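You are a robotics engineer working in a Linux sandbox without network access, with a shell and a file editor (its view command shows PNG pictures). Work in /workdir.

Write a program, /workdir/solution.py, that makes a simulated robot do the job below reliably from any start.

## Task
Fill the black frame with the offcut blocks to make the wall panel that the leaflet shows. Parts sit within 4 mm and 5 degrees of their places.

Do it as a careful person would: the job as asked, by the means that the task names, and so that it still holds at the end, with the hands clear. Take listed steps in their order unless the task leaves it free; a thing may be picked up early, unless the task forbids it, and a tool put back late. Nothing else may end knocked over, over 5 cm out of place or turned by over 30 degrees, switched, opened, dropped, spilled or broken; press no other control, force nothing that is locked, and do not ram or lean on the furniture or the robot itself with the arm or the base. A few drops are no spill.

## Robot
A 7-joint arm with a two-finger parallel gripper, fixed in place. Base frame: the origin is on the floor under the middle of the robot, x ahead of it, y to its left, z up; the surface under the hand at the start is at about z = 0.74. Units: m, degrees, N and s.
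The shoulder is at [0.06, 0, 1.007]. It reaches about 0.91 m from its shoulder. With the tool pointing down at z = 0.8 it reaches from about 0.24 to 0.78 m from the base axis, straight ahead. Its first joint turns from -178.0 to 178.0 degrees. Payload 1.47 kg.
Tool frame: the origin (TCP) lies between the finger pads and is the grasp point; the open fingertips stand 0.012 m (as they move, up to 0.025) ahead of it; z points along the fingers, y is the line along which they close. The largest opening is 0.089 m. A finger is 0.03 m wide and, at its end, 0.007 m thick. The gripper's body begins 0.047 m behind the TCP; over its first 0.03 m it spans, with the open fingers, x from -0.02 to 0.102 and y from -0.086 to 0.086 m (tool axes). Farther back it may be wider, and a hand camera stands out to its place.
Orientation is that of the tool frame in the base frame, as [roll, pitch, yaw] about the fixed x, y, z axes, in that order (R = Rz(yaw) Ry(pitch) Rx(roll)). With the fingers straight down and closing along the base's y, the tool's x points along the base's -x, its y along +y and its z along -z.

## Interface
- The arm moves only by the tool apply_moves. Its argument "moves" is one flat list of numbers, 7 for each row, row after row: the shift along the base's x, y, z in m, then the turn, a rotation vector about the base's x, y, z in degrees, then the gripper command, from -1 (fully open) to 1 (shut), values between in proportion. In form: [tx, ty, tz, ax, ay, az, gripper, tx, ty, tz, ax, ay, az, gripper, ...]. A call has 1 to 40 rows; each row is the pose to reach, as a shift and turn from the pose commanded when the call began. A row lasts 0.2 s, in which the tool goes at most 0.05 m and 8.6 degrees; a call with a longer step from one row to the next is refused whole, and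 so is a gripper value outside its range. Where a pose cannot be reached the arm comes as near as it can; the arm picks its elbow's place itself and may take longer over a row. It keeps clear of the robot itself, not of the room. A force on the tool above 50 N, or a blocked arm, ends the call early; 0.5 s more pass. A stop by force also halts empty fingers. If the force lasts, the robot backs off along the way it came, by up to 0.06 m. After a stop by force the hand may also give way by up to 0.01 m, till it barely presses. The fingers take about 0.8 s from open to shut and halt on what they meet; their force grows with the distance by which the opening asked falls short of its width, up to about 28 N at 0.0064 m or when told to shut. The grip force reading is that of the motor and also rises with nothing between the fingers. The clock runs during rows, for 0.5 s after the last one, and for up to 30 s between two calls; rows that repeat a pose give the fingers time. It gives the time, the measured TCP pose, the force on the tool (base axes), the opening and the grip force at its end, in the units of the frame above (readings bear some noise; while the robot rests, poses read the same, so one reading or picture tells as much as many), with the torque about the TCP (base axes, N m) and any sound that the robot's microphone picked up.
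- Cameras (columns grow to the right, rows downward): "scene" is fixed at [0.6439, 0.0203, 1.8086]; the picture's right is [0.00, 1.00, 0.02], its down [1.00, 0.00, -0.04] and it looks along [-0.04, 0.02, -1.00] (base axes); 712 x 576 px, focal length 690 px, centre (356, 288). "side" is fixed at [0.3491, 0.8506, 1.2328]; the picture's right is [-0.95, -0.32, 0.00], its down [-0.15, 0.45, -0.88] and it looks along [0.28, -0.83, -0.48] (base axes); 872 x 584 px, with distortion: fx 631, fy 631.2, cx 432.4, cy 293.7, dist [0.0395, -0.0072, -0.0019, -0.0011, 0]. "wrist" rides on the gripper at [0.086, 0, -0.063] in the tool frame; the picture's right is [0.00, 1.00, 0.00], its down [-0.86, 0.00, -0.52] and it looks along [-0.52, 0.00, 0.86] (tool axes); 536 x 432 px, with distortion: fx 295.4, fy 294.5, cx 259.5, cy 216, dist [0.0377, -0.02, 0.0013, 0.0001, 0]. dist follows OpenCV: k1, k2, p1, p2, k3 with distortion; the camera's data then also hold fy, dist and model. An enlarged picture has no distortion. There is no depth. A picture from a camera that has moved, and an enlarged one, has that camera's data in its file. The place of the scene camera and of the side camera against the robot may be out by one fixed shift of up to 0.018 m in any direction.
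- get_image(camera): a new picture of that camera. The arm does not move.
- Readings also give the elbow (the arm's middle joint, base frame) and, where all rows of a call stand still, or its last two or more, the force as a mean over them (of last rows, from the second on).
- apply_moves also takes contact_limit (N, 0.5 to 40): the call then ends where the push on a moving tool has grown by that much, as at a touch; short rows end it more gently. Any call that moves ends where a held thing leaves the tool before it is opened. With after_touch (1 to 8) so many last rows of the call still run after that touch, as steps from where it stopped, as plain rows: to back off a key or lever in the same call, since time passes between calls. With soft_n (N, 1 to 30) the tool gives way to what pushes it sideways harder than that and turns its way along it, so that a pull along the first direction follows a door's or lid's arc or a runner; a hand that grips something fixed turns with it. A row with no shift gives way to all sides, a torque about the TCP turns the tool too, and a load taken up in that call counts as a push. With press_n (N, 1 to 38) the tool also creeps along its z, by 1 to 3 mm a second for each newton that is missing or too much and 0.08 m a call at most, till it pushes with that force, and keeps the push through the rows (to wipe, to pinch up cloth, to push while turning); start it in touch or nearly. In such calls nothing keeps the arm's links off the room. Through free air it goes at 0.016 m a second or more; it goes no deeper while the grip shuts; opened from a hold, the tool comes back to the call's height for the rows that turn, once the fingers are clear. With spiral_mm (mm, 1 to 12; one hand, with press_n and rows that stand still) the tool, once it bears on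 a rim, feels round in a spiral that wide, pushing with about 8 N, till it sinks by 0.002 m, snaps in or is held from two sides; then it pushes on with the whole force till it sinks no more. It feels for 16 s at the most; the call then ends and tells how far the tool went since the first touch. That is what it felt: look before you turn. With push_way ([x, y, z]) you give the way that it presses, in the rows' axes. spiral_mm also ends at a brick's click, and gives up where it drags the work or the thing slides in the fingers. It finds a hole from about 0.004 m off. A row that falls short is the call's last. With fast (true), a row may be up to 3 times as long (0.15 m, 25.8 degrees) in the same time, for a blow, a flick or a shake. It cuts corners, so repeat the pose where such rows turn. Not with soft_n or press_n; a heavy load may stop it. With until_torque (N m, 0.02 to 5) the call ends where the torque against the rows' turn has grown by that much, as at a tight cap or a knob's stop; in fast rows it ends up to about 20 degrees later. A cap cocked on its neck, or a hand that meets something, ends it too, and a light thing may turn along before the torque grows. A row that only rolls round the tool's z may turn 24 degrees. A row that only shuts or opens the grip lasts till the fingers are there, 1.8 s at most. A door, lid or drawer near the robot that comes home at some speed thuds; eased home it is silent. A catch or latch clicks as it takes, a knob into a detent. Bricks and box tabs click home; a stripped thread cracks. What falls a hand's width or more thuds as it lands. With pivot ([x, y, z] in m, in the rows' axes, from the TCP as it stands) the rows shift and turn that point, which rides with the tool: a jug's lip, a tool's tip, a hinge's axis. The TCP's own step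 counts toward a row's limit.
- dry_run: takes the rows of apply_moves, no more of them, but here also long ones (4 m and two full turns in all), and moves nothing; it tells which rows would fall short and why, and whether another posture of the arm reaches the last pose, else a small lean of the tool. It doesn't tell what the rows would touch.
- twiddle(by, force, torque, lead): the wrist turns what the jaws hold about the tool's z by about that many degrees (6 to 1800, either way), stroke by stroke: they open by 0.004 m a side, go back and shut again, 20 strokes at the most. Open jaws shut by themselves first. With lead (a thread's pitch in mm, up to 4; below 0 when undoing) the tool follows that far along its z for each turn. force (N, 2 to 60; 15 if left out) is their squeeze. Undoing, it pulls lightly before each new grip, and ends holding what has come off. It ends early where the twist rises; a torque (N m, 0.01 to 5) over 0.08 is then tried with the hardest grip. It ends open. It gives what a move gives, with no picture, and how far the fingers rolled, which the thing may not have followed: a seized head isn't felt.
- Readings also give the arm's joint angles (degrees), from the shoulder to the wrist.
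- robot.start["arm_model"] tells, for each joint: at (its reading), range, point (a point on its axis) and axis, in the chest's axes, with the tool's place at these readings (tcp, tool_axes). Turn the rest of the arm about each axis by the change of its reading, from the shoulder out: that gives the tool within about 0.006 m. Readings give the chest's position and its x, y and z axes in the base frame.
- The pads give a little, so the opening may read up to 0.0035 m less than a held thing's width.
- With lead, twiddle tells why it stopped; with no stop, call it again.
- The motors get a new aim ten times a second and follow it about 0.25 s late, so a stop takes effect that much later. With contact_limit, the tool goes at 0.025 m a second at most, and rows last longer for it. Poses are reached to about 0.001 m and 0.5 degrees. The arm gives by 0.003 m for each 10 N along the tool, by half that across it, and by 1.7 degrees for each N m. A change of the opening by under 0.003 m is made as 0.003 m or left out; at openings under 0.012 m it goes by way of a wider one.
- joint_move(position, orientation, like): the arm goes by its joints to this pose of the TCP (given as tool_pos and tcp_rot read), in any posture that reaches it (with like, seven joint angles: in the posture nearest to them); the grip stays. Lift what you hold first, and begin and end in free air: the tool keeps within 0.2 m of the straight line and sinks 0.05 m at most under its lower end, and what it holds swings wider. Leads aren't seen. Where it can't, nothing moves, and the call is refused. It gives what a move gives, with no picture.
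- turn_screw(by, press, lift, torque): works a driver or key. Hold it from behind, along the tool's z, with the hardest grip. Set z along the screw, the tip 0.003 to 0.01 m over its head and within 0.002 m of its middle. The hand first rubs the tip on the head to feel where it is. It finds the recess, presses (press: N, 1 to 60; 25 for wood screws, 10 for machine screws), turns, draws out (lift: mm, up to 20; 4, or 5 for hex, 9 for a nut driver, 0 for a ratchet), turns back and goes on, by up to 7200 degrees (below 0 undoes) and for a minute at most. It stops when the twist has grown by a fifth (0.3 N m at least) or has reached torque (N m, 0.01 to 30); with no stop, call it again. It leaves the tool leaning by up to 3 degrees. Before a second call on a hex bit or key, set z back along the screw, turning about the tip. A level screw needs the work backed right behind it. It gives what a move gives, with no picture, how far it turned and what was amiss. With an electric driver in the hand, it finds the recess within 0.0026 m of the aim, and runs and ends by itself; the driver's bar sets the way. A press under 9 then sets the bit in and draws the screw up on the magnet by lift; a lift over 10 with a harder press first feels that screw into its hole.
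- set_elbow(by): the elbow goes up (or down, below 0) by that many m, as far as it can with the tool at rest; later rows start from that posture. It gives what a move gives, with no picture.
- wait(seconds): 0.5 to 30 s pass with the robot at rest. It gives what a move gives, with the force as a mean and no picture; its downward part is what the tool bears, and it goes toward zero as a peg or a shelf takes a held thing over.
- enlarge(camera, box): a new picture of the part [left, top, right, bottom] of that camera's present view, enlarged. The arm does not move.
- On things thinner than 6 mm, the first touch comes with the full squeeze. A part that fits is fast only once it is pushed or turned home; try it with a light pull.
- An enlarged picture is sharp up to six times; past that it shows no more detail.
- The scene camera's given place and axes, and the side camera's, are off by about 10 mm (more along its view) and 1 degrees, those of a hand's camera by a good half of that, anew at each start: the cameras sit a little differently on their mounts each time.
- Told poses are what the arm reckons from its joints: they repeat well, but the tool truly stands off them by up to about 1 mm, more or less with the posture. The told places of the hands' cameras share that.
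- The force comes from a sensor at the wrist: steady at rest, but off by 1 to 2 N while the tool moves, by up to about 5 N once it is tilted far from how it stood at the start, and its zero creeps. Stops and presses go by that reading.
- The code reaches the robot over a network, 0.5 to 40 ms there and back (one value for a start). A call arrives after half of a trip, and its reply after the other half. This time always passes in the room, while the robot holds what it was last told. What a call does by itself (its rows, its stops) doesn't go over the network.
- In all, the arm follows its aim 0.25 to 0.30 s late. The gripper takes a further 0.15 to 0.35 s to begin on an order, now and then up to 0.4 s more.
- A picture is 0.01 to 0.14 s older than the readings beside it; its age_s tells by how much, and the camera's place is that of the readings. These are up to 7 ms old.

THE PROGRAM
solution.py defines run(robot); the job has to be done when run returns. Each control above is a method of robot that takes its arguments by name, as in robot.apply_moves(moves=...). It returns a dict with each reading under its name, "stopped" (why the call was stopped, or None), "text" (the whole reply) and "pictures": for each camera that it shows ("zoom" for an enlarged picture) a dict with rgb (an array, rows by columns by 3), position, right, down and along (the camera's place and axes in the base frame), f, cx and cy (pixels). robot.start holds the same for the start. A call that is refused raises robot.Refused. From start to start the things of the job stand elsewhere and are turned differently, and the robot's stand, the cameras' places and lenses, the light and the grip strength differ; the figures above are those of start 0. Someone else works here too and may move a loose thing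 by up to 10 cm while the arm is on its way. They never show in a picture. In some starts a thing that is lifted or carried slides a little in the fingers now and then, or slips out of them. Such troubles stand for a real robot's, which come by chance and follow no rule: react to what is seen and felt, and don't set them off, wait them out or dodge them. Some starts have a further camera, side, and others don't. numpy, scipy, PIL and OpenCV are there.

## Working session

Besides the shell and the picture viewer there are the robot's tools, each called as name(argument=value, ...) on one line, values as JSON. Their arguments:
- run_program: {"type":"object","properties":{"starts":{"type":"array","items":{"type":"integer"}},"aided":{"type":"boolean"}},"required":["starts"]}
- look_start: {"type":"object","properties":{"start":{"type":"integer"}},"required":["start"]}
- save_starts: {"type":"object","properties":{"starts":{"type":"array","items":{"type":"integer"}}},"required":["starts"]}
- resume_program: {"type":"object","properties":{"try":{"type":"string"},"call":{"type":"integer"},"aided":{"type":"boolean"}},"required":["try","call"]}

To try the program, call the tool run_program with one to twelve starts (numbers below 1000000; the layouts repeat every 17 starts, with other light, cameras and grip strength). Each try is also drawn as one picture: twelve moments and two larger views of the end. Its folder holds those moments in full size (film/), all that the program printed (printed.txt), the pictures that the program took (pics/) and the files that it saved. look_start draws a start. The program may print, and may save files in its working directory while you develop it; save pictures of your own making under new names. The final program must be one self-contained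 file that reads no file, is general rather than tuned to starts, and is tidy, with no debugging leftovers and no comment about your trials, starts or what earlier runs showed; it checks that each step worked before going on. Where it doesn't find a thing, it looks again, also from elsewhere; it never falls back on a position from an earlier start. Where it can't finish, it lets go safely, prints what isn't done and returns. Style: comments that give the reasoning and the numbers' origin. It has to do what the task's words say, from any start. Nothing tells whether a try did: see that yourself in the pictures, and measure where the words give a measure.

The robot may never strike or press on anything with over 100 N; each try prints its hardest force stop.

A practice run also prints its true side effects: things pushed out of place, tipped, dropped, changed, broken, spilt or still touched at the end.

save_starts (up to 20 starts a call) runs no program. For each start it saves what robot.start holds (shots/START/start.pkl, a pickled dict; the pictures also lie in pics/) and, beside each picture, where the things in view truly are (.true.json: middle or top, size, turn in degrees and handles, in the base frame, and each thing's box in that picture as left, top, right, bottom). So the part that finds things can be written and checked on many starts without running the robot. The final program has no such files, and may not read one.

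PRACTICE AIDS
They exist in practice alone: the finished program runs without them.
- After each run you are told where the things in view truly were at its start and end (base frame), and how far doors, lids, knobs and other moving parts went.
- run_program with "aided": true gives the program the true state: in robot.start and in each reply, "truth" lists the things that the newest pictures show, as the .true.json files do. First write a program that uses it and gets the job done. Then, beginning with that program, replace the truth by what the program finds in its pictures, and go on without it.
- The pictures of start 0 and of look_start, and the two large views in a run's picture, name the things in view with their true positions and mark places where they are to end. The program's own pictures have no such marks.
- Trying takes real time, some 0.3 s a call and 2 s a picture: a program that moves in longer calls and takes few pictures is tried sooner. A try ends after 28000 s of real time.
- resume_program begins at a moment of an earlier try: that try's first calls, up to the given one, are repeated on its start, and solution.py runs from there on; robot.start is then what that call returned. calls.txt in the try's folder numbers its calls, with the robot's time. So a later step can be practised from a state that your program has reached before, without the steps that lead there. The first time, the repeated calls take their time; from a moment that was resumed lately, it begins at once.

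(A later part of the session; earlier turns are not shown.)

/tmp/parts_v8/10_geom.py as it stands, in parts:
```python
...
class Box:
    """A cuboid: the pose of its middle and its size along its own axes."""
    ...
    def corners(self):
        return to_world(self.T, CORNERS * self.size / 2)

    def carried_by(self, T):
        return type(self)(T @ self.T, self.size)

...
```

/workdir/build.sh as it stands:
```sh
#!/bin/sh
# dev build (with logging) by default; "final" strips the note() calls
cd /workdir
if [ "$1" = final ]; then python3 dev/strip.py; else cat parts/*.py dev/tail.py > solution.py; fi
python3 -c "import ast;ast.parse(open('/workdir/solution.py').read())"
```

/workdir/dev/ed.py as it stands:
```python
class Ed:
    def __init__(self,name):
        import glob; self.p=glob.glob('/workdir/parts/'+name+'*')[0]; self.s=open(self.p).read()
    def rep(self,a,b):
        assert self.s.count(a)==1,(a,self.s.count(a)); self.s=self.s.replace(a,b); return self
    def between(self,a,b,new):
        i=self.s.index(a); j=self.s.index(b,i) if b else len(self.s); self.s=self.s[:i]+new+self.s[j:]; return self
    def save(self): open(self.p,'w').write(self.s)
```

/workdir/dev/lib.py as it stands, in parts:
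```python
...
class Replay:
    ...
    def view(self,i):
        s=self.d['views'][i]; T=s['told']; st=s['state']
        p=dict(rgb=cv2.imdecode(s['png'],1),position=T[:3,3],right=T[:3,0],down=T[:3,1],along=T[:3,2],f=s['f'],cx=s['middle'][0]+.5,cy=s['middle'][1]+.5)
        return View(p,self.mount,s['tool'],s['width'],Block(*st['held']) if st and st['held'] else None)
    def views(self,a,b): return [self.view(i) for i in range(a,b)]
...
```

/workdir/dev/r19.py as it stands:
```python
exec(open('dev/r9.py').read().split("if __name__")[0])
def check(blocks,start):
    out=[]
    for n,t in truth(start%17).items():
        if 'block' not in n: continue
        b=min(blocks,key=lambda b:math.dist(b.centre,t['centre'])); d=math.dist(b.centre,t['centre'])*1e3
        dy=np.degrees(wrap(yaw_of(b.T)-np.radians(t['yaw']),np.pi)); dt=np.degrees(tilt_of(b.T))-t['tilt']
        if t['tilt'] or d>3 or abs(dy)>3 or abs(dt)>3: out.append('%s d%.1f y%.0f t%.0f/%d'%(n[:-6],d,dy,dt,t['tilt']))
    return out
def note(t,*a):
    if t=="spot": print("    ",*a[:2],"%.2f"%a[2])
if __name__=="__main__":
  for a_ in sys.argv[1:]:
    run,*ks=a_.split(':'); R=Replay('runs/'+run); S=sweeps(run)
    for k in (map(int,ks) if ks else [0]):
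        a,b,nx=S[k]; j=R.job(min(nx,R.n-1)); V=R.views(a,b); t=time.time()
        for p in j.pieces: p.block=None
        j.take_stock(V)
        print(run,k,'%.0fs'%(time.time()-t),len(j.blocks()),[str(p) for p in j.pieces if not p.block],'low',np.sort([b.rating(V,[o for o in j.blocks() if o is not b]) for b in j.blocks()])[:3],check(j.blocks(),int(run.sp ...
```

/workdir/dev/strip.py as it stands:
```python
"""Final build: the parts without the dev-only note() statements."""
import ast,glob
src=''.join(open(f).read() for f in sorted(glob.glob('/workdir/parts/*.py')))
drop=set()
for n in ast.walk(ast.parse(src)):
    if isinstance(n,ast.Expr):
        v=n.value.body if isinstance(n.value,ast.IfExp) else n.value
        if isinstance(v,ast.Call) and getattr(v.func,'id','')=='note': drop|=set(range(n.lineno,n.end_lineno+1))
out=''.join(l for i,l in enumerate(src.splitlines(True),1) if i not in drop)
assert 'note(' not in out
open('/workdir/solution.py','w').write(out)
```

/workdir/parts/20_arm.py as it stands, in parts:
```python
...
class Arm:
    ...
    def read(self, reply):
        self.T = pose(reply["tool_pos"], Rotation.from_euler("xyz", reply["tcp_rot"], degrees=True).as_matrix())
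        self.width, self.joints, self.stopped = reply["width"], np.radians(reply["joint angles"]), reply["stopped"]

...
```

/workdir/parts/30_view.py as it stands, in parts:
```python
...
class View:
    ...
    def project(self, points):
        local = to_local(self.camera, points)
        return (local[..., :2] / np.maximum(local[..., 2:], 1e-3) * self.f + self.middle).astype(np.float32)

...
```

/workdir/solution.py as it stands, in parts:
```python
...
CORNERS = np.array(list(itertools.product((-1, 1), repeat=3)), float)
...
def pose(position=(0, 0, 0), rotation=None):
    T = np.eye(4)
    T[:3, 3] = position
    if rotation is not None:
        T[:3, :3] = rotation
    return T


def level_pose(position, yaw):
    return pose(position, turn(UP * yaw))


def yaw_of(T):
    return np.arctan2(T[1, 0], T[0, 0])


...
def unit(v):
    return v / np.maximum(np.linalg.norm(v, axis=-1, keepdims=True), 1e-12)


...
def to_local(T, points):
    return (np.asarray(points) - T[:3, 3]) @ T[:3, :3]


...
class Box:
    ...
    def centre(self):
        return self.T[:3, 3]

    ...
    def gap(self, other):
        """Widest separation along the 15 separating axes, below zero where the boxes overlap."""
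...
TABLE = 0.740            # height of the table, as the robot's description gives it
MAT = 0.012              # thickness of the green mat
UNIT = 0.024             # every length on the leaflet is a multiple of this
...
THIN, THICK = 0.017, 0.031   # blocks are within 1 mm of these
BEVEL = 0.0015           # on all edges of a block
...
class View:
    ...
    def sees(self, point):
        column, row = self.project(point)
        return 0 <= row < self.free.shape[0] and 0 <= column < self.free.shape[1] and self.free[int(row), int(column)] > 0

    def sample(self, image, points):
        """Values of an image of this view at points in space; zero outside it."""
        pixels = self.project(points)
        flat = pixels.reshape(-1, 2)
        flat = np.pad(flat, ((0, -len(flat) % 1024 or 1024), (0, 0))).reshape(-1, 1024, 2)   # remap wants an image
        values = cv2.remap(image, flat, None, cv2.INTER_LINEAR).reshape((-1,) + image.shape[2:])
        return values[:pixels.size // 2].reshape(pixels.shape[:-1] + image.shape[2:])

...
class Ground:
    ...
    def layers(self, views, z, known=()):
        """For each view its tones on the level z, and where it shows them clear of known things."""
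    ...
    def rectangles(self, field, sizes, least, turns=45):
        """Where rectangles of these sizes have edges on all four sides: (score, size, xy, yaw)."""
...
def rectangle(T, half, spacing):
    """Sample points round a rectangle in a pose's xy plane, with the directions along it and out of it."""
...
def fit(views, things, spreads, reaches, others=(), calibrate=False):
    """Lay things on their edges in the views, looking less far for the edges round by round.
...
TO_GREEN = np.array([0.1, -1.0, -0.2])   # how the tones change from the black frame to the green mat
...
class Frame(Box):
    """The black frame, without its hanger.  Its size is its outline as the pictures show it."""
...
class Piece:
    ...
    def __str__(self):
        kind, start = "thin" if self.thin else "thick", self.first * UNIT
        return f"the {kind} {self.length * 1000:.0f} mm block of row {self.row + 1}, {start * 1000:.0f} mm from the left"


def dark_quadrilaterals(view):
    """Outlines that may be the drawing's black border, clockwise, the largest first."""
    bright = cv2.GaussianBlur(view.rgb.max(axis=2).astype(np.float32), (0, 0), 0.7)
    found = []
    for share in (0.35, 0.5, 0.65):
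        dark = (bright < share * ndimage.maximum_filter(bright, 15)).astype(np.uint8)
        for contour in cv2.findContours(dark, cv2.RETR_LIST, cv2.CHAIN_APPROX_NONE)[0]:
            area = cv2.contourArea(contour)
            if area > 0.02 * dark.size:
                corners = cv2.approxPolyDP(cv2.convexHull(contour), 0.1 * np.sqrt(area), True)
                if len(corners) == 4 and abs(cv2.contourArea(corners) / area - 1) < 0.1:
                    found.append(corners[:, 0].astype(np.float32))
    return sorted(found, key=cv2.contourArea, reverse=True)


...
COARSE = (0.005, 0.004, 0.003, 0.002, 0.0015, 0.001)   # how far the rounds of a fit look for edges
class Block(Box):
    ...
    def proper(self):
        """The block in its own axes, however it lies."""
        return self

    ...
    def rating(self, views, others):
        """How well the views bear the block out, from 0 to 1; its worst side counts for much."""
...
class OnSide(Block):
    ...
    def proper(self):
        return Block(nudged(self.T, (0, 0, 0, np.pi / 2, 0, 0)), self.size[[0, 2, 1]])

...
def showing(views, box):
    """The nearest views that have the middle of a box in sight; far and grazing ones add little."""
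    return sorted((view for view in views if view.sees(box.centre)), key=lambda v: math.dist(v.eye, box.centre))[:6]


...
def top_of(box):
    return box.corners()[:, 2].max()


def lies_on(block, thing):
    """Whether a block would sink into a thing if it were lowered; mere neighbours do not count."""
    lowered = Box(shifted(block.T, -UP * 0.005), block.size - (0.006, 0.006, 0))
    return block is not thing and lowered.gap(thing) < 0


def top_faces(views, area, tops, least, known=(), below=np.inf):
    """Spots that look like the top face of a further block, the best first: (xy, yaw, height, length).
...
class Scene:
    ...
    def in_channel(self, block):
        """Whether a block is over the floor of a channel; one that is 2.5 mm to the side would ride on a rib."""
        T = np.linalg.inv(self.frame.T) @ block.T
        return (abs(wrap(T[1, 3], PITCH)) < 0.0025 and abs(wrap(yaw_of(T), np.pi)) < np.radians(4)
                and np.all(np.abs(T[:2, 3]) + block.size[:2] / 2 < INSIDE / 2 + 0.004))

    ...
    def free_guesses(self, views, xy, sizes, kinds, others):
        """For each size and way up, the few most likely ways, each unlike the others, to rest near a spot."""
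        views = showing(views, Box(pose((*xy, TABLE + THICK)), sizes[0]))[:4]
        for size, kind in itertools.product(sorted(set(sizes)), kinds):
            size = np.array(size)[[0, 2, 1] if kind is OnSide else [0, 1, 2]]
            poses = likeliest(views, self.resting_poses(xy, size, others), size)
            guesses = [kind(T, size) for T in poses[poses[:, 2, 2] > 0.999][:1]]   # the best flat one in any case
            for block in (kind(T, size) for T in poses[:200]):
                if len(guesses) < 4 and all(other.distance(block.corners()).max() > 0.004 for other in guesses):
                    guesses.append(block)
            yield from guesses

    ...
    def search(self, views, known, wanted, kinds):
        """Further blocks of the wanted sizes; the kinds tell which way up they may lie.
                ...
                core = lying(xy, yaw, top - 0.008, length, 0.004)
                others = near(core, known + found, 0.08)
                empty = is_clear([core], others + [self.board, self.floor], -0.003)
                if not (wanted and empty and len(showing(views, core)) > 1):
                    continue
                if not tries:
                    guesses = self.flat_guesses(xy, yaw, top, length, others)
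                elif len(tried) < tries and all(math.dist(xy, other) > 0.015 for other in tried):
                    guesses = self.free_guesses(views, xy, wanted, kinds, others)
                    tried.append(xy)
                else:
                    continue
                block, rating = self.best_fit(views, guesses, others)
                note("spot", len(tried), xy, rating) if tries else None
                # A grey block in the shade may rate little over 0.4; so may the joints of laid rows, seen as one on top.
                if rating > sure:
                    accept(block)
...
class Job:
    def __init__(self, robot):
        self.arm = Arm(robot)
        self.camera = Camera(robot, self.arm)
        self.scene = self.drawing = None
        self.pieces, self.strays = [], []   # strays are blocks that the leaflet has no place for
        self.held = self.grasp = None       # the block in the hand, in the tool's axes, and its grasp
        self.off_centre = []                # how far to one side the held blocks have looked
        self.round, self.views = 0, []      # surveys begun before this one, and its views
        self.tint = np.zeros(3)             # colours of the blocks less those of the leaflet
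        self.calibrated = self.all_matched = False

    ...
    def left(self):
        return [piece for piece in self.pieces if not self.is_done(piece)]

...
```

```bash
cd /workdir && grep -n -E " v(8[0-9]|9[0-1]) " runs/022_start108/log.txt | grep -v -E " (spot|known) " | cut -c1-170
```

```text
133:  783   409 v83  candidate 0.56 [566.38 -27.91 760.  ]
134:  783   409 v83  candidate 0.031 [590.22 156.81 760.  ]
135:  783   409 v83  candidate 0.023 [585.82 198.4  760.  ]
136:  783   409 v83  candidate 0.040 [581.34  38.83 760.  ]
137:  784   409 v83  candidate 0.028 [604.12 135.59 760.  ]
138:  784   409 v83  candidate 0.045 [ 597.93 -236.14  760.  ]
143:  804   409 v83  colours [0.01 0.03 0.02 0.01 0.03 0.03 0.03 0.03 0.03 0.04 0.03 0.03 0.03 0.05 0.01 0.03 0.02 0.02 0.05]
144:  804   409 v83  stock mount [-3.   -0.08  0.62 -3.02 -4.5   1.47] frame [566.43 -27.76 760.  ] -168.93 [312.94 220.94  16.  ] missing [] strays [] leaning [] nnnnKKK
145:  804   409 v83  lay the thin 72 mm block of row 3, 120 mm from the left -1.00
146:  821   434 v84  look 0.66 d [ 0.06 -1.23  0.06] [ 0.    0.   -0.28] t16.1
147:  825   440 v84  held 0.072 0.30 [ 0.07 -0.   13.94]
148:  828   441 v85  in hand 0.62 0.059 d [-0.06 -6.49  3.61] [ 0.86  0.   -0.  ] t16.1
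149:  833   445 v86  in hand 0.58 -0.14 d [-0.    1.24  7.23] [ 0.93  0.   -0.  ] t16.1
150:  838   448 v86  aside 19.13 [ 560.44 -211.57  760.06]
151:  838   448 v86  TROUBLE there is no free place on the mat
152:  843   451 v87  in hand 0.59 -0.14 d [ 0.   -1.89  2.54] [ 0.27 -0.    0.  ] t16.1
153:  844   451 v87  TROUBLE there is no free place on the mat
```

```bash
cd /workdir && for f in runs/0{14,15,16,17,18,19,20,21,22}_*/log.txt; do awk -v f=$f '$4=="look" && $5<0.58 {print f, $0}' $f; done | sed 's#runs/##;s#/log.txt##' | cut -c1-120; cat > /tmp/v.py <<'EOF'
exec(open('dev/r9.py').read().split("if __name__")[0])
R=Replay('runs/022_start108')
ims=[]
for k in (84,85,86,87):
    v=R.views(k,k+1)[0]; im=v.rgb[:,:,::-1].copy(); im=(255*(im/255.)**.7).astype(np.uint8)
    st=R.d['views'][k+1]['state']
    if st['held']:
        b=Box(*st['held']).carried_by(v.tool)
        for p in v.project(b.corners()): cv2.circle(im,tuple(p.astype(int)),2,(0,255,0),-1)
    ims.append(im)
cv2.imwrite('pics/sheet.png',np.vstack([np.hstack(ims[:2]),np.hstack(ims[2:])]))
EOF
python3 /tmp/v.py; sed -n 153,175p runs/022_start108/log.txt | grep -v -E " (spot|candidate) "| cut -c1-200
```

```text
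016_start19   487   520 v85  look 0.57 d [-0.59 -0.24  0.  ] [ 0.   -0.    0.02] t32.0
016_start27   144   150 v31  look 0.20 d [-2.12 -0.76 -0.01] [-0.   0.   1.5] t17.4
016_start27   186   207 v46  look 0.55 d [ 0.25  0.01 -0.09] [ 0.13  0.17 -0.12] t17.3
018_start34   393   103 v24  look 0.43 d [ 0.63 -0.66  0.11] [-0.   -0.    0.73] t18.0
018_start34   878   424 v86  look 0.32 d [ 3.67  6.54 -0.03] [-0.   0.   0.7] t17.0
019_start34  1330  1280 v211 look 0.41 d [ 1.16  0.51 -0.11] [ 0.   -0.   -0.95] t31.7
019_start34  1619  1576 v268 look 0.41 d [ 1.2  -0.38 -0.15] [-0.   -0.   -2.86] t31.6
019_start34  1691  1656 v283 look 0.37 d [-3.24 -1.23  0.01] [-0.    0.   -0.12] t31.2
019_start34  1768  1736 v298 look 0.38 d [ 0.51  0.17 -0.21] [ 0.   -0.   -1.35] t31.5
019_start34  1841  1816 v313 look 0.42 d [ 1.68 -0.43 -0.03] [ 0.   -0.   -2.91] t31.8
020_start38   660   463 v78  look 0.44 d [ 6.18 -0.33 -0.12] [ 0.   -0.    0.51] t17.0
021_start3   645   100 v24  look 0.45 d [-3.38 -0.22  0.  ] [ 0.   -0.   -0.17] t18.0
021_start3   914   178 v39  look 0.44 d [-6.79  3.28  0.07] [-0.    0.   -0.26] t30.9
021_start3  1163   251 v54  look 0.46 d [-4.57 -0.59  0.  ] [ 0.    0.   -0.18] t18.0
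021_start3  1503   323 v69  look 0.57 d [-1.41 -0.2   0.07] [ 0.   -0.   -0.06] t17.7
021_start3  1753   402 v84  look 0.20 d [ 6.3  -4.04  0.02] [ 0.   -0.   -1.47] t16.2
021_start3  2182   479 v99  look 0.27 d [-3.7  -0.45 -0.  ] [ 0.    0.   -0.25] t18.0
021_start3  2715   551 v114 look 0.27 d [-2.99 -0.71  0.12] [ 0.   -0.   -0.18] t17.9
022_start104   644   289 v57  look 0.56 d [-0.13 -0.41 -0.44] [ 0.76 -0.37  0.28] t16.8
022_start104   850   444 v89  look 0.47 d [-1.43 -0.32 -0.24] [-0.    0.    0.61] t16.3
022_start104  1004   515 v104 look 0.35 d [ 0.14 -0.05 -0.57] [ 0.12 -0.33 -0.08] t17.6
022_start104  1164   590 v119 look 0.39 d [-0.64 -1.7  -0.16] [ 0.    0.   -0.45] t16.5
022_start104  1439   737 v148 look 0.34 d [-0.03  0.01 -0.61] [-0.33  0.29 -0.09] t17.5
022_start108  1800  1347 v255 look 0.55 d [ 6.84  0.29 -0.02] [-0.    0.    5.76] t31.2
022_start108  2162  1603 v305 look 0.48 d [-5.5   2.25 -0.05] [ 0.   -0.    0.14] t31.4
022_start108  2498  1824 v348 look 0.54 d [ 4.63 -0.39 -0.02] [-0.    0.    3.87] t31.2
022_start3   548   400 v80  look 0.57 d [-0.24 -0.02  0.12] [-0.04  0.07  0.02] t17.2
  844   451 v87  TROUBLE there is no free place on the mat
  893   492 v101 colours [0.01 0.03 0.02 0.01 0.04 0.04 0.03 0.02 0.02 0.06 0.03 0.03 0.03 0.06 0.02 0.03 0.03 0.02 0.05]
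  893   492 v101 stock mount [-3.   -0.08  0.62 -3.02 -4.5   1.47] frame [566.67 -27.74 760.  ] -168.90 [312.94 220.94  16.  ] missing [] strays [] leaning [] nnnnKKKKnnnKKKKnnnn
  893   492 v101 lay the thin 72 mm block of row 3, 120 mm from the left -1.00
  904   508 v102 look 0.81 d [-0.63 -0.19  0.16] [ 0.   -0.    0.14] t18.0
  909   514 v102 held 0.036 0.000 [-0.33 -0.   24.3 ]
  915   518 v103 in hand 0.83 -0.073 d [-1.83 -0.07  1.04] [-0.    0.11  0.  ] t18.0
  915   518 v103 frame 0.83 [0.8  0.16 3.18] d [ 0.19 -0.38  0.16] [-0.   -0.   -0.09] t16.0
  915   518 v103 neighbour 0.70 d [-0.67  0.44  0.01] [-0.   -0.    0.16] t16.3
  922   523 v103 pushed 4.19 [-0.7 -0.5  0. ] [4.34 0.24 9.63]
  926   525 v103 down 1.09 [-0.1  0.   4.8] [4.16 0.07 1.13]
  930   528 v104 frame 0.81 [0.8  0.15 3.13] d [ 0.39  0.1  -0.11] [-0.   -0.    0.04] t16.0
  930   528 v104 placed 0.63 [-0.8  -0.52] -0.042
  930   528 v104 lay the thin 96 mm block of row 3, 192 mm from the left -1.00
  935   533 v105 look 0.80 d [-0.36  0.14  0.03] [-0.   -0.    0.06] t16.4
  940   538 v105 held 0.036 0.17 [ 0.73  0.   22.97]
  943   540 v106 in hand 0.82 0.88 d [ 0.51 -0.88 -0.04] [-0.   -0.22 -0.  ] t16.4
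```

View /workdir/pics/sheet.png

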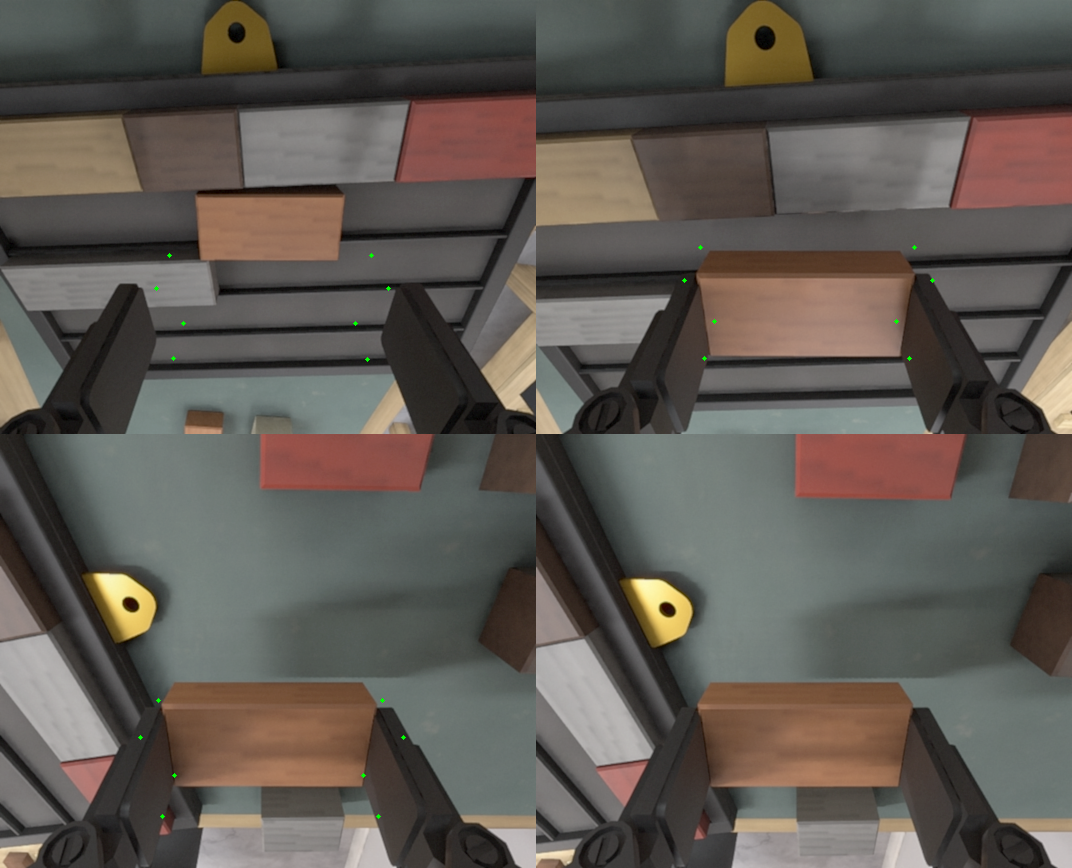

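```bash
cd /workdir && cat > /tmp/e.py <<'EOF'
exec(open('dev/ed.py').read())
e=Ed('45_blocks')
e.rep('''        views = showing(views, Box(pose((*xy, TABLE + THICK)), sizes[0]))[:4]
''','')
e.rep("self.free_guesses(views, xy, wanted, kinds, others)","self.free_guesses(showing(views, core)[:4], xy, wanted, kinds, others)")
e.save()
e=Ed('60_job')
e.rep('''        self.round, self.views = 0, []      # surveys begun before this one, and its views
''','''        self.round, self.views = 0, []      # the number of the present survey, and its views
''')
e.save()
EOF
python3 /tmp/e.py && ./build.sh final && cat > dev/lint.py <<'EOF'
import ast,re,collections
src=open('/workdir/solution.py').read(); t=ast.parse(src)
words=collections.Counter(re.findall(r'[A-Za-z_]\w*',re.sub(r'#.*','',re.sub(r'"""[\s\S]*?"""','',src))))
defs=set()
for n in ast.walk(t):
    if isinstance(n,(ast.FunctionDef,ast.ClassDef)): defs.add(n.name)
    if isinstance(n,ast.Name) and isinstance(n.ctx,ast.Store): defs.add(n.id)
    if isinstance(n,ast.Attribute) and isinstance(n.ctx,ast.Store): defs.add(n.attr)
print('used once:',[d for d in defs if words[d]<2])
for f in ast.walk(t):
    if isinstance(f,ast.FunctionDef):
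        st={n.id for n in ast.walk(f) if isinstance(n,ast.Name) and isinstance(n.ctx,ast.Store)}|{a.arg for a in f.args.args}
        ld={n.id for n in ast.walk(f) if isinstance(n,ast.Name) and isinstance(n.ctx,ast.Load)}
        if st-ld-{'_','self'}: print('unused in',f.name,st-ld-{'_','self'})
la={n.attr for n in ast.walk(t) if isinstance(n,ast.Attribute) and isinstance(n.ctx,ast.Load)}
print('attrs never read:',{n.attr for n in ast.walk(t) if isinstance(n,ast.Attribute) and isinstance(n.ctx,ast.Store)}-la)
L=src.splitlines(); print(len(L),'lines; long:',[(i+1,len(l)) for i,l in enumerate(L) if len(l)>120])
print([l for l in L if re.search(r'#.*\b(try|tries|trial|run|runs|start \d|earlier|debug)\b',l)])
EOF
python3 dev/lint.py
```

```text
used once: ['__str__', 'run']
attrs never read: set()
1815 lines; long: [(426, 122), (674, 123), (714, 122), (722, 122), (754, 121), (947, 124), (998, 127), (1001, 123), (1007, 122), (1033, 122), (1080, 121), (1094, 121), (1332, 123), (1425, 126), (1432, 124), (1453, 125), (1739, 121), (1755, 124)]
[]
```

```bash
cd /workdir && for n in 426 674 714 722 754 947 998 1001 1007 1033 1080 1094 1332 1425 1432 1453 1739 1755; do sed -n "${n}p" solution.py; done
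```

```text
        return 0 <= row < self.free.shape[0] and 0 <= column < self.free.shape[1] and self.free[int(row), int(column)] > 0
            points, ways, outward = rectangle(channel.T, channel.size / 2 - 0.0005, 0.012)   # the shade reaches 0.5 mm out
                values.append(np.median(view.sample(view.tones, tab) - view.sample(view.tones, beside), axis=0)[1:].sum())
    layers = np.ma.array([np.ma.array(tones @ TO_GREEN, mask=~seen) for tones, seen in ground.layers(views, TABLE + MAT)])
        return f"the {kind} {self.length * 1000:.0f} mm block of row {self.row + 1}, {start * 1000:.0f} mm from the left"
        spots += [(score, xy, yaw, top, size[0] + BEVEL) for score, size, xy, yaw in ground.rectangles(field, sizes, least)]
            flat = type(block)(level_pose((*block.centre[:2], top_of(thing) + block.size[2] / 2), yaw_of(block.T)), block.size)
            if borne and free and abs(flat.centre[2] - block.centre[2]) < 0.008 and self.clearance(flat, others) > -0.0015:
        for thickness, thing in itertools.product((THIN, THICK), [self.table, self.mat, self.floor, self.frame] + others):
            rests = np.all([(touch & (under @ way > -0.004)).any(axis=1) for way in CORNERS[::2] * (0.7, 0.7, 0)], axis=0)
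            for xy, yaw, top, length in top_faces(views, self.area, tops, least, known + found, below) if wanted else ():
                # A grey block in the shade may rate little over 0.4; so may the joints of laid rows, seen as one on top.
        (frame,), _ = fit(views, [scene.frame], [Frame.LYING], (0.03, 0.025, 0.018, 0.012, 0.008) + COARSE, calibrate=True)
        misfit = np.array([[math.dist(block.proper().size, piece.size) > 0.005 for block in blocks] for piece in self.pieces])
        self.strays = [block for j, block in enumerate(blocks) if j not in pairs.values() and block.rating(views, []) > 0.6]
        return (block is not None and block.proper().flat and scene.in_channel(block) and abs(block.gap(scene.floor)) < 0.001
        on_top = [piece for piece in self.left() if piece.block and any(lies_on(piece.block, thing) for thing in things)]
            close = [other for other in self.pieces if other is not piece and other.block and other.block.gap(block) < 0.04]
```

```bash
cd /workdir && cat > /tmp/e.py <<'EOF'
exec(open('dev/ed.py').read())
e=Ed('30_view')
e.rep('''        column, row = self.project(point)
        return 0 <= row < self.free.shape[0] and 0 <= column < self.free.shape[1] and self.free[int(row), int(column)] > 0
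''','''        (column, row), (rows, columns) = self.project(point), self.free.shape
        return 0 <= row < rows and 0 <= column < columns and self.free[int(row), int(column)] > 0
''').save()
e=Ed('40_frame')
e.rep('''            points, ways, outward = rectangle(channel.T, channel.size / 2 - 0.0005, 0.012)   # the shade reaches 0.5 mm out
''','''            points, ways, outward = rectangle(channel.T, channel.size / 2 - 0.0005, 0.012)   # less 0.5 mm of shade
''')
e.rep('''                values.append(np.median(view.sample(view.tones, tab) - view.sample(view.tones, beside), axis=0)[1:].sum())
''','''                contrast = view.sample(view.tones, tab) - view.sample(view.tones, beside)
                values.append(np.median(contrast, axis=0)[1:].sum())
''')
e.rep('''    layers = np.ma.array([np.ma.array(tones @ TO_GREEN, mask=~seen) for tones, seen in ground.layers(views, TABLE + MAT)])
    green = np.ma.median(layers, axis=0).filled(-1)
''','''    layers = [np.ma.array(tones @ TO_GREEN, mask=~seen) for tones, seen in ground.layers(views, TABLE + MAT)]
    green = np.ma.median(np.ma.array(layers), axis=0).filled(-1)
''').save()
e=Ed('42_leaflet')
e.rep('''        kind, start = "thin" if self.thin else "thick", self.first * UNIT
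        return f"the {kind} {self.length * 1000:.0f} mm block of row {self.row + 1}, {start * 1000:.0f} mm from the left"
''','''        kind, length, start = "thin" if self.thin else "thick", self.length * 1000, self.first * UNIT * 1000
        return f"the {kind} {length:.0f} mm block of row {self.row + 1}, {start:.0f} mm from the left"
''').save()
e=Ed('45_blocks')
e.rep('''        spots += [(score, xy, yaw, top, size[0] + BEVEL) for score, size, xy, yaw in ground.rectangles(field, sizes, least)]
''','''        spots += [(score, xy, yaw, top, size[0] + BEVEL)
                  for score, size, xy, yaw in ground.rectangles(field, sizes, least)]
''')
e.rep('''            flat = type(block)(level_pose((*block.centre[:2], top_of(thing) + block.size[2] / 2), yaw_of(block.T)), block.size)
''','''            height = top_of(thing) + block.size[2] / 2
            flat = type(block)(level_pose((*block.centre[:2], height), yaw_of(block.T)), block.size)
''')
e.rep("abs(flat.centre[2] - block.centre[2]) < 0.008 and self.clearance","abs(height - block.centre[2]) < 0.008 and self.clearance")
e.rep('''        for thickness, thing in itertools.product((THIN, THICK), [self.table, self.mat, self.floor, self.frame] + others):
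''','''        bearers = [self.table, self.mat, self.floor, self.frame] + others
        for thickness, thing in itertools.product((THIN, THICK), bearers):
''')
e.rep('''            rests = np.all([(touch & (under @ way > -0.004)).any(axis=1) for way in CORNERS[::2] * (0.7, 0.7, 0)], axis=0)
''','''            rests = np.all([(touch & (under @ way > -0.004)).any(axis=1) for way in diagonals], axis=0)
''')
e.rep('''        found = []
        for shift in itertools.product(np.arange(-4, 5) * 0.004, repeat=2):''','''        found, diagonals = [], unit(CORNERS[::2] * (1, 1, 0))
        for shift in itertools.product(np.arange(-4, 5) * 0.004, repeat=2):''')
e.rep('''            for xy, yaw, top, length in top_faces(views, self.area, tops, least, known + found, below) if wanted else ():
''','''            spots = top_faces(views, self.area, tops, least, known + found, below) if wanted else []
            for xy, yaw, top, length in spots:
''')
e.rep("# A grey block in the shade may rate little over 0.4; so may the joints of laid rows, seen as one on top.","# A grey block in the shade may rate little over 0.4; so may the joints of laid rows, taken for one.")
e.save()
e=Ed('60_job')
e.rep('''        (frame,), _ = fit(views, [scene.frame], [Frame.LYING], (0.03, 0.025, 0.018, 0.012, 0.008) + COARSE, calibrate=True)
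''','''        reaches = (0.03, 0.025, 0.018, 0.012, 0.008) + COARSE
        (frame,), _ = fit(views, [scene.frame], [Frame.LYING], reaches, calibrate=True)
''')
e.rep('''        misfit = np.array([[math.dist(block.proper().size, piece.size) > 0.005 for block in blocks] for piece in self.pieces])
''','''        sizes = np.array([block.proper().size for block in blocks])
        misfit = np.array([np.linalg.norm(sizes - piece.size, axis=1) > 0.005 for piece in self.pieces])
''')
e.rep('''        self.strays = [block for j, block in enumerate(blocks) if j not in pairs.values() and block.rating(views, []) > 0.6]
''','''        spare = [block for j, block in enumerate(blocks) if j not in pairs.values()]
        self.strays = [block for block in spare if block.rating(views, []) > 0.6]
''')
e.rep('''        return (block is not None and block.proper().flat and scene.in_channel(block) and abs(block.gap(scene.floor)) < 0.001
                and math.dist(to_local(scene.frame.T, block.centre)[:2], (piece.x, piece.y)) < 0.0052)
''','''        if block is None or not block.proper().flat:
            return False
        off = math.dist(to_local(scene.frame.T, block.centre)[:2], (piece.x, piece.y))
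        return scene.in_channel(block) and abs(block.gap(scene.floor)) < 0.001 and off < 0.0052
''')
e.rep('''        on_top = [piece for piece in self.left() if piece.block and any(lies_on(piece.block, thing) for thing in things)]
''','''        on_top = [piece for piece in self.left()
                  if piece.block and any(lies_on(piece.block, thing) for thing in things)]
''')
e.rep('''            close = [other for other in self.pieces if other is not piece and other.block and other.block.gap(block) < 0.04]
''','''            close = [other for other in self.pieces
                     if other is not piece and other.block and other.block.gap(block) < 0.04]
''')
e.save()
EOF
python3 /tmp/e.py && ./build.sh && python3 dev/r19.py 012_start20 017_start44 | grep -v '^    ' && ./build.sh final && python3 dev/lint.py && cp -r parts /tmp/parts_v9 && cp solution.py /tmp/final_v9.py
```

```text
012_start20 0 14s 19 [] low [0.71 0.73 0.73] ['longest thin grey d1.2 y-0 t2/28']
017_start44 0 20s 19 [] low [0.7 0.7 0.7] ['longest thin grey d2.0 y0 t1/20', 'short thick grey d1.4 y1 t-1/21']
used once: ['run', '__str__']
attrs never read: set()
1827 lines; long: []
[]
```

run_program(starts=[204,205,206,207,208,209], aided=false)

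```text
start 204: the program ran to its end; ended at 833 s after 497 calls; force stops 0; side effects: none; picture: runs/026_start204/film.png
truly, at the start (base frame, m): black panel frame middle [0.673, 0.03, 0.76], turned -90.0 degrees; long thin oak block middle [0.702, 0.268, 0.76], turned -90.0 degrees; short thin walnut block middle [0.627, 0.455, 0.761], turned 135.0 degrees; medium thin grey block middle [0.568, -0.302, 0.76], turned -91.0 degrees; medium thin red block middle [0.568, -0.196, 0.761], turned -89.0 degrees; short thick red block middle [0.702, -0.184, 0.767], turned -91.0 degrees; longest thick maple block middle [0.769, -0.22, 0.768], turned -91.0 degrees; medium thick walnut block middle [0.635, -0.302, 0.767], turned -91.0 degrees; short thick cherry block middle [0.827, 0.273, 0.762], turned -18.0 degrees; longest thin grey block middle [0.501, -0.302, 0.76], turned -92.0 degrees; medium thin cherry block middle [0.635, -0.196, 0.761], turned -91.0 degrees; long thin maple block middle [0.761, 0.391, 0.76], turned 82.0 degrees; long thick walnut block middle [0.702, -0.29, 0.768], turned -88.0 degrees; short thick maple block middle [0.51, 0.166, 0.767], turned -80.0 degrees; long thick red block middle [0.568, 0.35, 0.767], turned -88.0 degrees; short thick grey block middle [0.482, -0.121, 0.768], turned 70.0 degrees
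truly, at the end (base frame, m): black panel frame middle [0.673, 0.031, 0.76], turned -90.0 degrees; long thin oak block middle [0.74, 0.128, 0.769], turned -90.0 degrees; short thin walnut block middle [0.741, 0.056, 0.77], turned 90.0 degrees; medium thin grey block middle [0.74, -0.004, 0.769], turned -90.0 degrees; medium thin red block middle [0.741, -0.076, 0.77], turned -90.0 degrees; short thick red block middle [0.7, 0.152, 0.776], turned -90.0 degrees; longest thick maple block middle [0.701, 0.068, 0.777], turned -90.0 degrees; medium thick walnut block middle [0.7, -0.028, 0.776], turned -90.0 degrees; short thick cherry block middle [0.7, -0.088, 0.777], turned -90.0 degrees; longest thin grey block middle [0.66, 0.116, 0.769], turned -90.0 degrees; medium thin cherry block middle [0.661, 0.02, 0.77], turned -90.0 degrees; long thin maple block middle [0.661, -0.064, 0.769], turned 90.0 degrees; long thick walnut block middle [0.62, 0.128, 0.777], turned -90.0 degrees; short thick maple block middle [0.621, 0.056, 0.776], turned -90.0 degrees; long thick red block middle [0.62, -0.016, 0.776], turned -90.0 degrees; short thick grey block middle [0.621, -0.088, 0.777], turned 90.0 degrees
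Setback: the fingers met something on the way down to the thin 72 mm block of row 1, 216 mm from the left.
Setback: the arm stopped on its way (stopped in row 7: the held thing left the tool; the commanded pose is now the measured one).

start 205: the program ran to its end; ended at 654 s after 386 calls; force stops 0; side effects: none; picture: runs/026_start205/film.png
truly, at the start (base frame, m): black panel frame middle [0.573, -0.02, 0.76], turned -90.0 degrees; long thin oak block middle [0.602, 0.218, 0.76], turned -90.0 degrees; short thin walnut block middle [0.523, 0.395, 0.761], turned -150.0 degrees; medium thin grey block middle [0.468, -0.352, 0.76], turned -91.0 degrees; medium thin red block middle [0.468, -0.246, 0.761], turned -89.0 degrees; short thick red block middle [0.649, -0.232, 0.767], turned -97.0 degrees; longest thick maple block middle [0.677, -0.358, 0.768], turned -88.0 degrees; medium thick walnut block middle [0.535, -0.352, 0.767], turned -91.0 degrees; short thick cherry block middle [0.728, 0.257, 0.756], turned -112.0 degrees; longest thin grey block middle [0.385, -0.302, 0.76], turned 112.0 degrees; medium thin cherry block middle [0.535, -0.246, 0.761], turned -91.0 degrees; long thin maple block middle [0.669, 0.3, 0.76], turned -92.0 degrees; long thick walnut block middle [0.602, -0.34, 0.768], turned -88.0 degrees; short thick maple block middle [0.468, 0.194, 0.767], turned -89.0 degrees; long thick red block middle [0.468, 0.3, 0.767], turned -88.0 degrees; short thick grey block middle [0.393, -0.197, 0.768], turned -176.0 degrees
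truly, at the end (base frame, m): black panel frame middle [0.573, -0.02, 0.76], turned -90.0 degrees; long thin oak block middle [0.64, 0.075, 0.769], turned -90.0 degrees; short thin walnut block middle [0.641, 0.003, 0.77], turned 90.0 degrees; medium thin grey block middle [0.64, -0.057, 0.769], turned -90.0 degrees; medium thin red block middle [0.641, -0.129, 0.77], turned -90.0 degrees; short thick red block middle [0.6, 0.099, 0.776], turned -90.0 degrees; longest thick maple block middle [0.6, 0.015, 0.777], turned -90.0 degrees; medium thick walnut block middle [0.6, -0.081, 0.776], turned -90.0 degrees; short thick cherry block middle [0.601, -0.141, 0.777], turned -90.0 degrees; longest thin grey block middle [0.561, 0.063, 0.769], turned 90.0 degrees; medium thin cherry block middle [0.561, -0.033, 0.77], turned -90.0 degrees; long thin maple block middle [0.56, -0.117, 0.769], turned -90.0 degrees; long thick walnut block middle [0.521, 0.075, 0.777], turned -90.0 degrees; short thick maple block middle [0.52, 0.003, 0.776], turned -90.0 degrees; long thick red block middle [0.521, -0.069, 0.776], turned -90.0 degrees; short thick grey block middle [0.52, -0.141, 0.777], turned -90.0 degrees

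start 206: the program ran to its end; ended at 812 s after 475 calls; force stops 0; side effects: none; picture: runs/026_start206/film.png
truly, at the start (base frame, m): black panel frame middle [0.523, -0.02, 0.76], turned -90.0 degrees; long thin oak block middle [0.552, 0.218, 0.76], turned -90.0 degrees; short thin walnut block middle [0.527, 0.397, 0.761], turned -17.0 degrees; medium thin grey block middle [0.404, -0.381, 0.76], turned 87.0 degrees; medium thin red block middle [0.418, -0.246, 0.761], turned -89.0 degrees; short thick red block middle [0.552, -0.234, 0.767], turned -91.0 degrees; longest thick maple block middle [0.619, -0.27, 0.768], turned -91.0 degrees; medium thick walnut block middle [0.628, -0.389, 0.767], turned -29.0 degrees; short thick cherry block middle [0.696, 0.254, 0.756], turned 15.0 degrees; longest thin grey block middle [0.322, -0.369, 0.76], turned -91.0 degrees; medium thin cherry block middle [0.485, -0.246, 0.761], turned -91.0 degrees; long thin maple block middle [0.619, 0.3, 0.76], turned -92.0 degrees; long thick walnut block middle [0.489, -0.326, 0.768], turned 173.0 degrees; short thick maple block middle [0.418, 0.194, 0.767], turned -89.0 degrees; long thick red block middle [0.434, 0.346, 0.767], turned 6.0 degrees; short thick grey block middle [0.353, -0.123, 0.768], turned 9.0 degrees
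truly, at the end (base frame, m): black panel frame middle [0.523, -0.021, 0.76], turned -90.0 degrees; long thin oak block middle [0.591, 0.074, 0.769], turned -90.0 degrees; short thin walnut block middle [0.591, 0.002, 0.77], turned -90.0 degrees; medium thin grey block middle [0.591, -0.058, 0.769], turned 90.0 degrees; medium thin red block middle [0.591, -0.131, 0.77], turned -90.0 degrees; short thick red block middle [0.551, 0.098, 0.776], turned -90.0 degrees; longest thick maple block middle [0.551, 0.014, 0.777], turned -90.0 degrees; medium thick walnut block middle [0.551, -0.082, 0.776], turned -90.0 degrees; short thick cherry block middle [0.551, -0.142, 0.777], turned -90.0 degrees; longest thin grey block middle [0.511, 0.062, 0.769], turned -90.0 degrees; medium thin cherry block middle [0.511, -0.034, 0.77], turned -90.0 degrees; long thin maple block middle [0.511, -0.118, 0.769], turned -90.0 degrees; long thick walnut block middle [0.471, 0.074, 0.777], turned -90.0 degrees; short thick maple block middle [0.471, 0.002, 0.776], turned -90.0 degrees; long thick red block middle [0.471, -0.07, 0.776], turned -90.0 degrees; short thick grey block middle [0.471, -0.142, 0.777], turned 90.0 degrees
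Setback: the arm stopped on its way (stopped in row 8: the held thing left the tool; the commanded pose is now the measured one).
Setback: the arm stopped on its way (stopped in row 5: the held thing left the tool; the commanded pose is now the measured one).

start 207: the program ran to its end; ended at 728 s after 437 calls; force stops 0; side effects: none; picture: runs/026_start207/film.png
truly, at the start (base frame, m): black panel frame middle [0.623, -0.02, 0.76], turned -90.0 degrees; long thin oak block middle [0.666, 0.214, 0.76], turned -91.0 degrees; short thin walnut block middle [0.651, 0.402, 0.761], turned -11.0 degrees; medium thin grey block middle [0.518, -0.352, 0.76], turned -91.0 degrees; medium thin red block middle [0.518, -0.246, 0.761], turned -89.0 degrees; short thick red block middle [0.725, -0.22, 0.767], turned 110.0 degrees; longest thick maple block middle [0.736, -0.376, 0.768], turned -58.0 degrees; medium thick walnut block middle [0.585, -0.352, 0.767], turned -91.0 degrees; short thick cherry block middle [0.809, 0.258, 0.756], turned 140.0 degrees; longest thin grey block middle [0.409, -0.337, 0.755], turned 90.0 degrees; medium thin cherry block middle [0.585, -0.246, 0.761], turned -91.0 degrees; long thin maple block middle [0.719, 0.3, 0.76], turned -92.0 degrees; long thick walnut block middle [0.652, -0.34, 0.768], turned -88.0 degrees; short thick maple block middle [0.518, 0.194, 0.767], turned -89.0 degrees; long thick red block middle [0.518, 0.336, 0.767], turned 107.0 degrees; short thick grey block middle [0.455, -0.024, 0.768], turned 155.0 degrees
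truly, at the end (base frame, m): black panel frame middle [0.623, -0.021, 0.76], turned -90.0 degrees; long thin oak block middle [0.69, 0.074, 0.769], turned -90.0 degrees; short thin walnut block middle [0.69, 0.002, 0.77], turned -90.0 degrees; medium thin grey block middle [0.691, -0.058, 0.769], turned -90.0 degrees; medium thin red block middle [0.691, -0.13, 0.77], turned -90.0 degrees; short thick red block middle [0.65, 0.098, 0.776], turned 90.0 degrees; longest thick maple block middle [0.65, 0.014, 0.777], turned -90.0 degrees; medium thick walnut block middle [0.65, -0.082, 0.776], turned -90.0 degrees; short thick cherry block middle [0.651, -0.142, 0.777], turned 90.0 degrees; longest thin grey block middle [0.61, 0.062, 0.769], turned 90.0 degrees; medium thin cherry block middle [0.61, -0.034, 0.77], turned -90.0 degrees; long thin maple block middle [0.611, -0.118, 0.769], turned -90.0 degrees; long thick walnut block middle [0.57, 0.074, 0.777], turned -90.0 degrees; short thick maple block middle [0.57, 0.002, 0.776], turned -90.0 degrees; long thick red block middle [0.57, -0.07, 0.776], turned 90.0 degrees; short thick grey block middle [0.571, -0.142, 0.777], turned 90.0 degrees

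start 208: the program ran to its end; ended at 738 s after 422 calls; force stops 0; side effects: none; picture: runs/026_start208/film.png
truly, at the start (base frame, m): black panel frame middle [0.473, -0.02, 0.76], turned -90.0 degrees; long thin oak block middle [0.502, 0.218, 0.76], turned -90.0 degrees; short thin walnut block middle [0.524, 0.391, 0.761], turned 141.0 degrees; medium thin grey block middle [0.368, -0.352, 0.76], turned -91.0 degrees; medium thin red block middle [0.505, -0.263, 0.761], turned -72.0 degrees; short thick red block middle [0.638, -0.273, 0.755], turned -140.0 degrees; longest thick maple block middle [0.569, -0.27, 0.768], turned -91.0 degrees; medium thick walnut block middle [0.425, -0.391, 0.767], turned 85.0 degrees; short thick cherry block middle [0.569, 0.194, 0.768], turned -89.0 degrees; longest thin grey block middle [0.301, -0.352, 0.76], turned -92.0 degrees; medium thin cherry block middle [0.435, -0.246, 0.761], turned -91.0 degrees; long thin maple block middle [0.569, 0.3, 0.76], turned -92.0 degrees; long thick walnut block middle [0.519, -0.381, 0.768], turned -169.0 degrees; short thick maple block middle [0.261, 0.106, 0.765], turned -43.0 degrees; long thick red block middle [0.368, 0.3, 0.767], turned -88.0 degrees; short thick grey block middle [0.287, -0.14, 0.768], turned -74.0 degrees
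truly, at the end (base frame, m): black panel frame middle [0.473, -0.021, 0.76], turned -90.0 degrees; long thin oak block middle [0.54, 0.074, 0.769], turned -90.0 degrees; short thin walnut block middle [0.541, 0.002, 0.77], turned 90.0 degrees; medium thin grey block middle [0.54, -0.058, 0.769], turned -90.0 degrees; medium thin red block middle [0.541, -0.13, 0.77], turned -90.0 degrees; short thick red block middle [0.5, 0.098, 0.776], turned -90.0 degrees; longest thick maple block middle [0.5, 0.014, 0.777], turned -90.0 degrees; medium thick walnut block middle [0.5, -0.082, 0.776], turned 90.0 degrees; short thick cherry block middle [0.501, -0.142, 0.777], turned -90.0 degrees; longest thin grey block middle [0.461, 0.062, 0.769], turned -90.0 degrees; medium thin cherry block middle [0.461, -0.034, 0.77], turned -90.0 degrees; long thin maple block middle [0.461, -0.118, 0.769], turned -90.0 degrees; long thick walnut block middle [0.42, 0.074, 0.777], turned -90.0 degrees; short thick maple block middle [0.42, 0.002, 0.776], turned 90.0 degrees; long thick red block middle [0.421, -0.07, 0.776], turned -90.0 degrees; short thick grey block middle [0.421, -0.142, 0.777], turned -90.0 degrees
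Setback: the thick 48 mm block of row 4, 96 mm from the left is no longer where it was.

start 209: the program ran to its end; ended at 828 s after 482 calls; force stops 0; side effects: none; picture: runs/026_start209/film.png
truly, at the start (base frame, m): black panel frame middle [0.494, -0.011, 0.76], turned -88.0 degrees; long thin oak block middle [0.552, 0.218, 0.76], turned -90.0 degrees; short thin walnut block middle [0.531, 0.314, 0.761], turned 90.0 degrees; medium thin grey block middle [0.418, -0.352, 0.76], turned -91.0 degrees; medium thin red block middle [0.633, -0.381, 0.761], turned -39.0 degrees; short thick red block middle [0.677, -0.268, 0.755], turned 179.0 degrees; longest thick maple block middle [0.619, -0.27, 0.768], turned -91.0 degrees; medium thick walnut block middle [0.485, -0.352, 0.767], turned -91.0 degrees; short thick cherry block middle [0.691, 0.242, 0.756], turned -40.0 degrees; longest thin grey block middle [0.331, -0.394, 0.76], turned -54.0 degrees; medium thin cherry block middle [0.485, -0.246, 0.761], turned -91.0 degrees; long thin maple block middle [0.615, 0.359, 0.76], turned -107.0 degrees; long thick walnut block middle [0.552, -0.34, 0.768], turned -88.0 degrees; short thick maple block middle [0.418, 0.194, 0.767], turned -89.0 degrees; long thick red block middle [0.418, 0.3, 0.767], turned -88.0 degrees; short thick grey block middle [0.327, -0.242, 0.768], turned 27.0 degrees
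truly, at the end (base frame, m): black panel frame middle [0.494, -0.012, 0.76], turned -88.0 degrees; long thin oak block middle [0.559, 0.085, 0.769], turned -88.0 degrees; short thin walnut block middle [0.56, 0.013, 0.77], turned 92.0 degrees; medium thin grey block middle [0.563, -0.047, 0.769], turned -88.0 degrees; medium thin red block middle [0.565, -0.119, 0.77], turned -88.0 degrees; short thick red block middle [0.517, 0.107, 0.776], turned -88.0 degrees; longest thick maple block middle [0.52, 0.023, 0.777], turned -88.0 degrees; medium thick walnut block middle [0.523, -0.073, 0.776], turned -88.0 degrees; short thick cherry block middle [0.525, -0.133, 0.777], turned 92.0 degrees; longest thin grey block middle [0.479, 0.07, 0.769], turned -88.0 degrees; medium thin cherry block middle [0.482, -0.026, 0.77], turned -88.0 degrees; long thin maple block middle [0.485, -0.11, 0.769], turned -88.0 degrees; long thick walnut block middle [0.439, 0.081, 0.777], turned -88.0 degrees; short thick maple block middle [0.441, 0.009, 0.776], turned -88.0 degrees; long thick red block middle [0.443, -0.063, 0.776], turned -88.0 degrees; short thick grey block middle [0.446, -0.135, 0.777], turned 92.0 degrees
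Setback: the arm stopped on its way (stopped in row 23: the held thing left the tool; the commanded pose is now the measured one).
Setback: the arm stopped on its way (stopped in row 12: the held thing left the tool; the commanded pose is now the measured one).
```

```bash
cd /workdir; ls runs/026_start204 runs/026_start204/film; ls runs/026_start204/pics | tail -5; ls runs/026_start204/pics | wc -l; cat runs/026_start204/pics/$(ls runs/026_start204/pics | grep json | tail -1)
```

```text
runs/026_start204:
calls.txt
film
film.png
pics
printed.txt
solution.py

runs/026_start204/film:
00_0s.png
01_26s.png
02_52s.png
03_125s.png
04_159s.png
05_203s.png
06_264s.png
07_330s.png
08_410s.png
09_570s.png
10_710s.png
11_833s.png
540_zoom.png
542_zoom.json
542_zoom.png
544_zoom.json
544_zoom.png
310
{"position": [0.6428, -0.2047, 1.0284], "right": [1.0, -0.0021, -0.0024], "down": [-0.0006, -0.8569, 0.5155], "along": [-0.0032, -0.5155, -0.8569], "f": 299.2, "cx": 259.3, "cy": 217.6, "age_s": 0.04}
```

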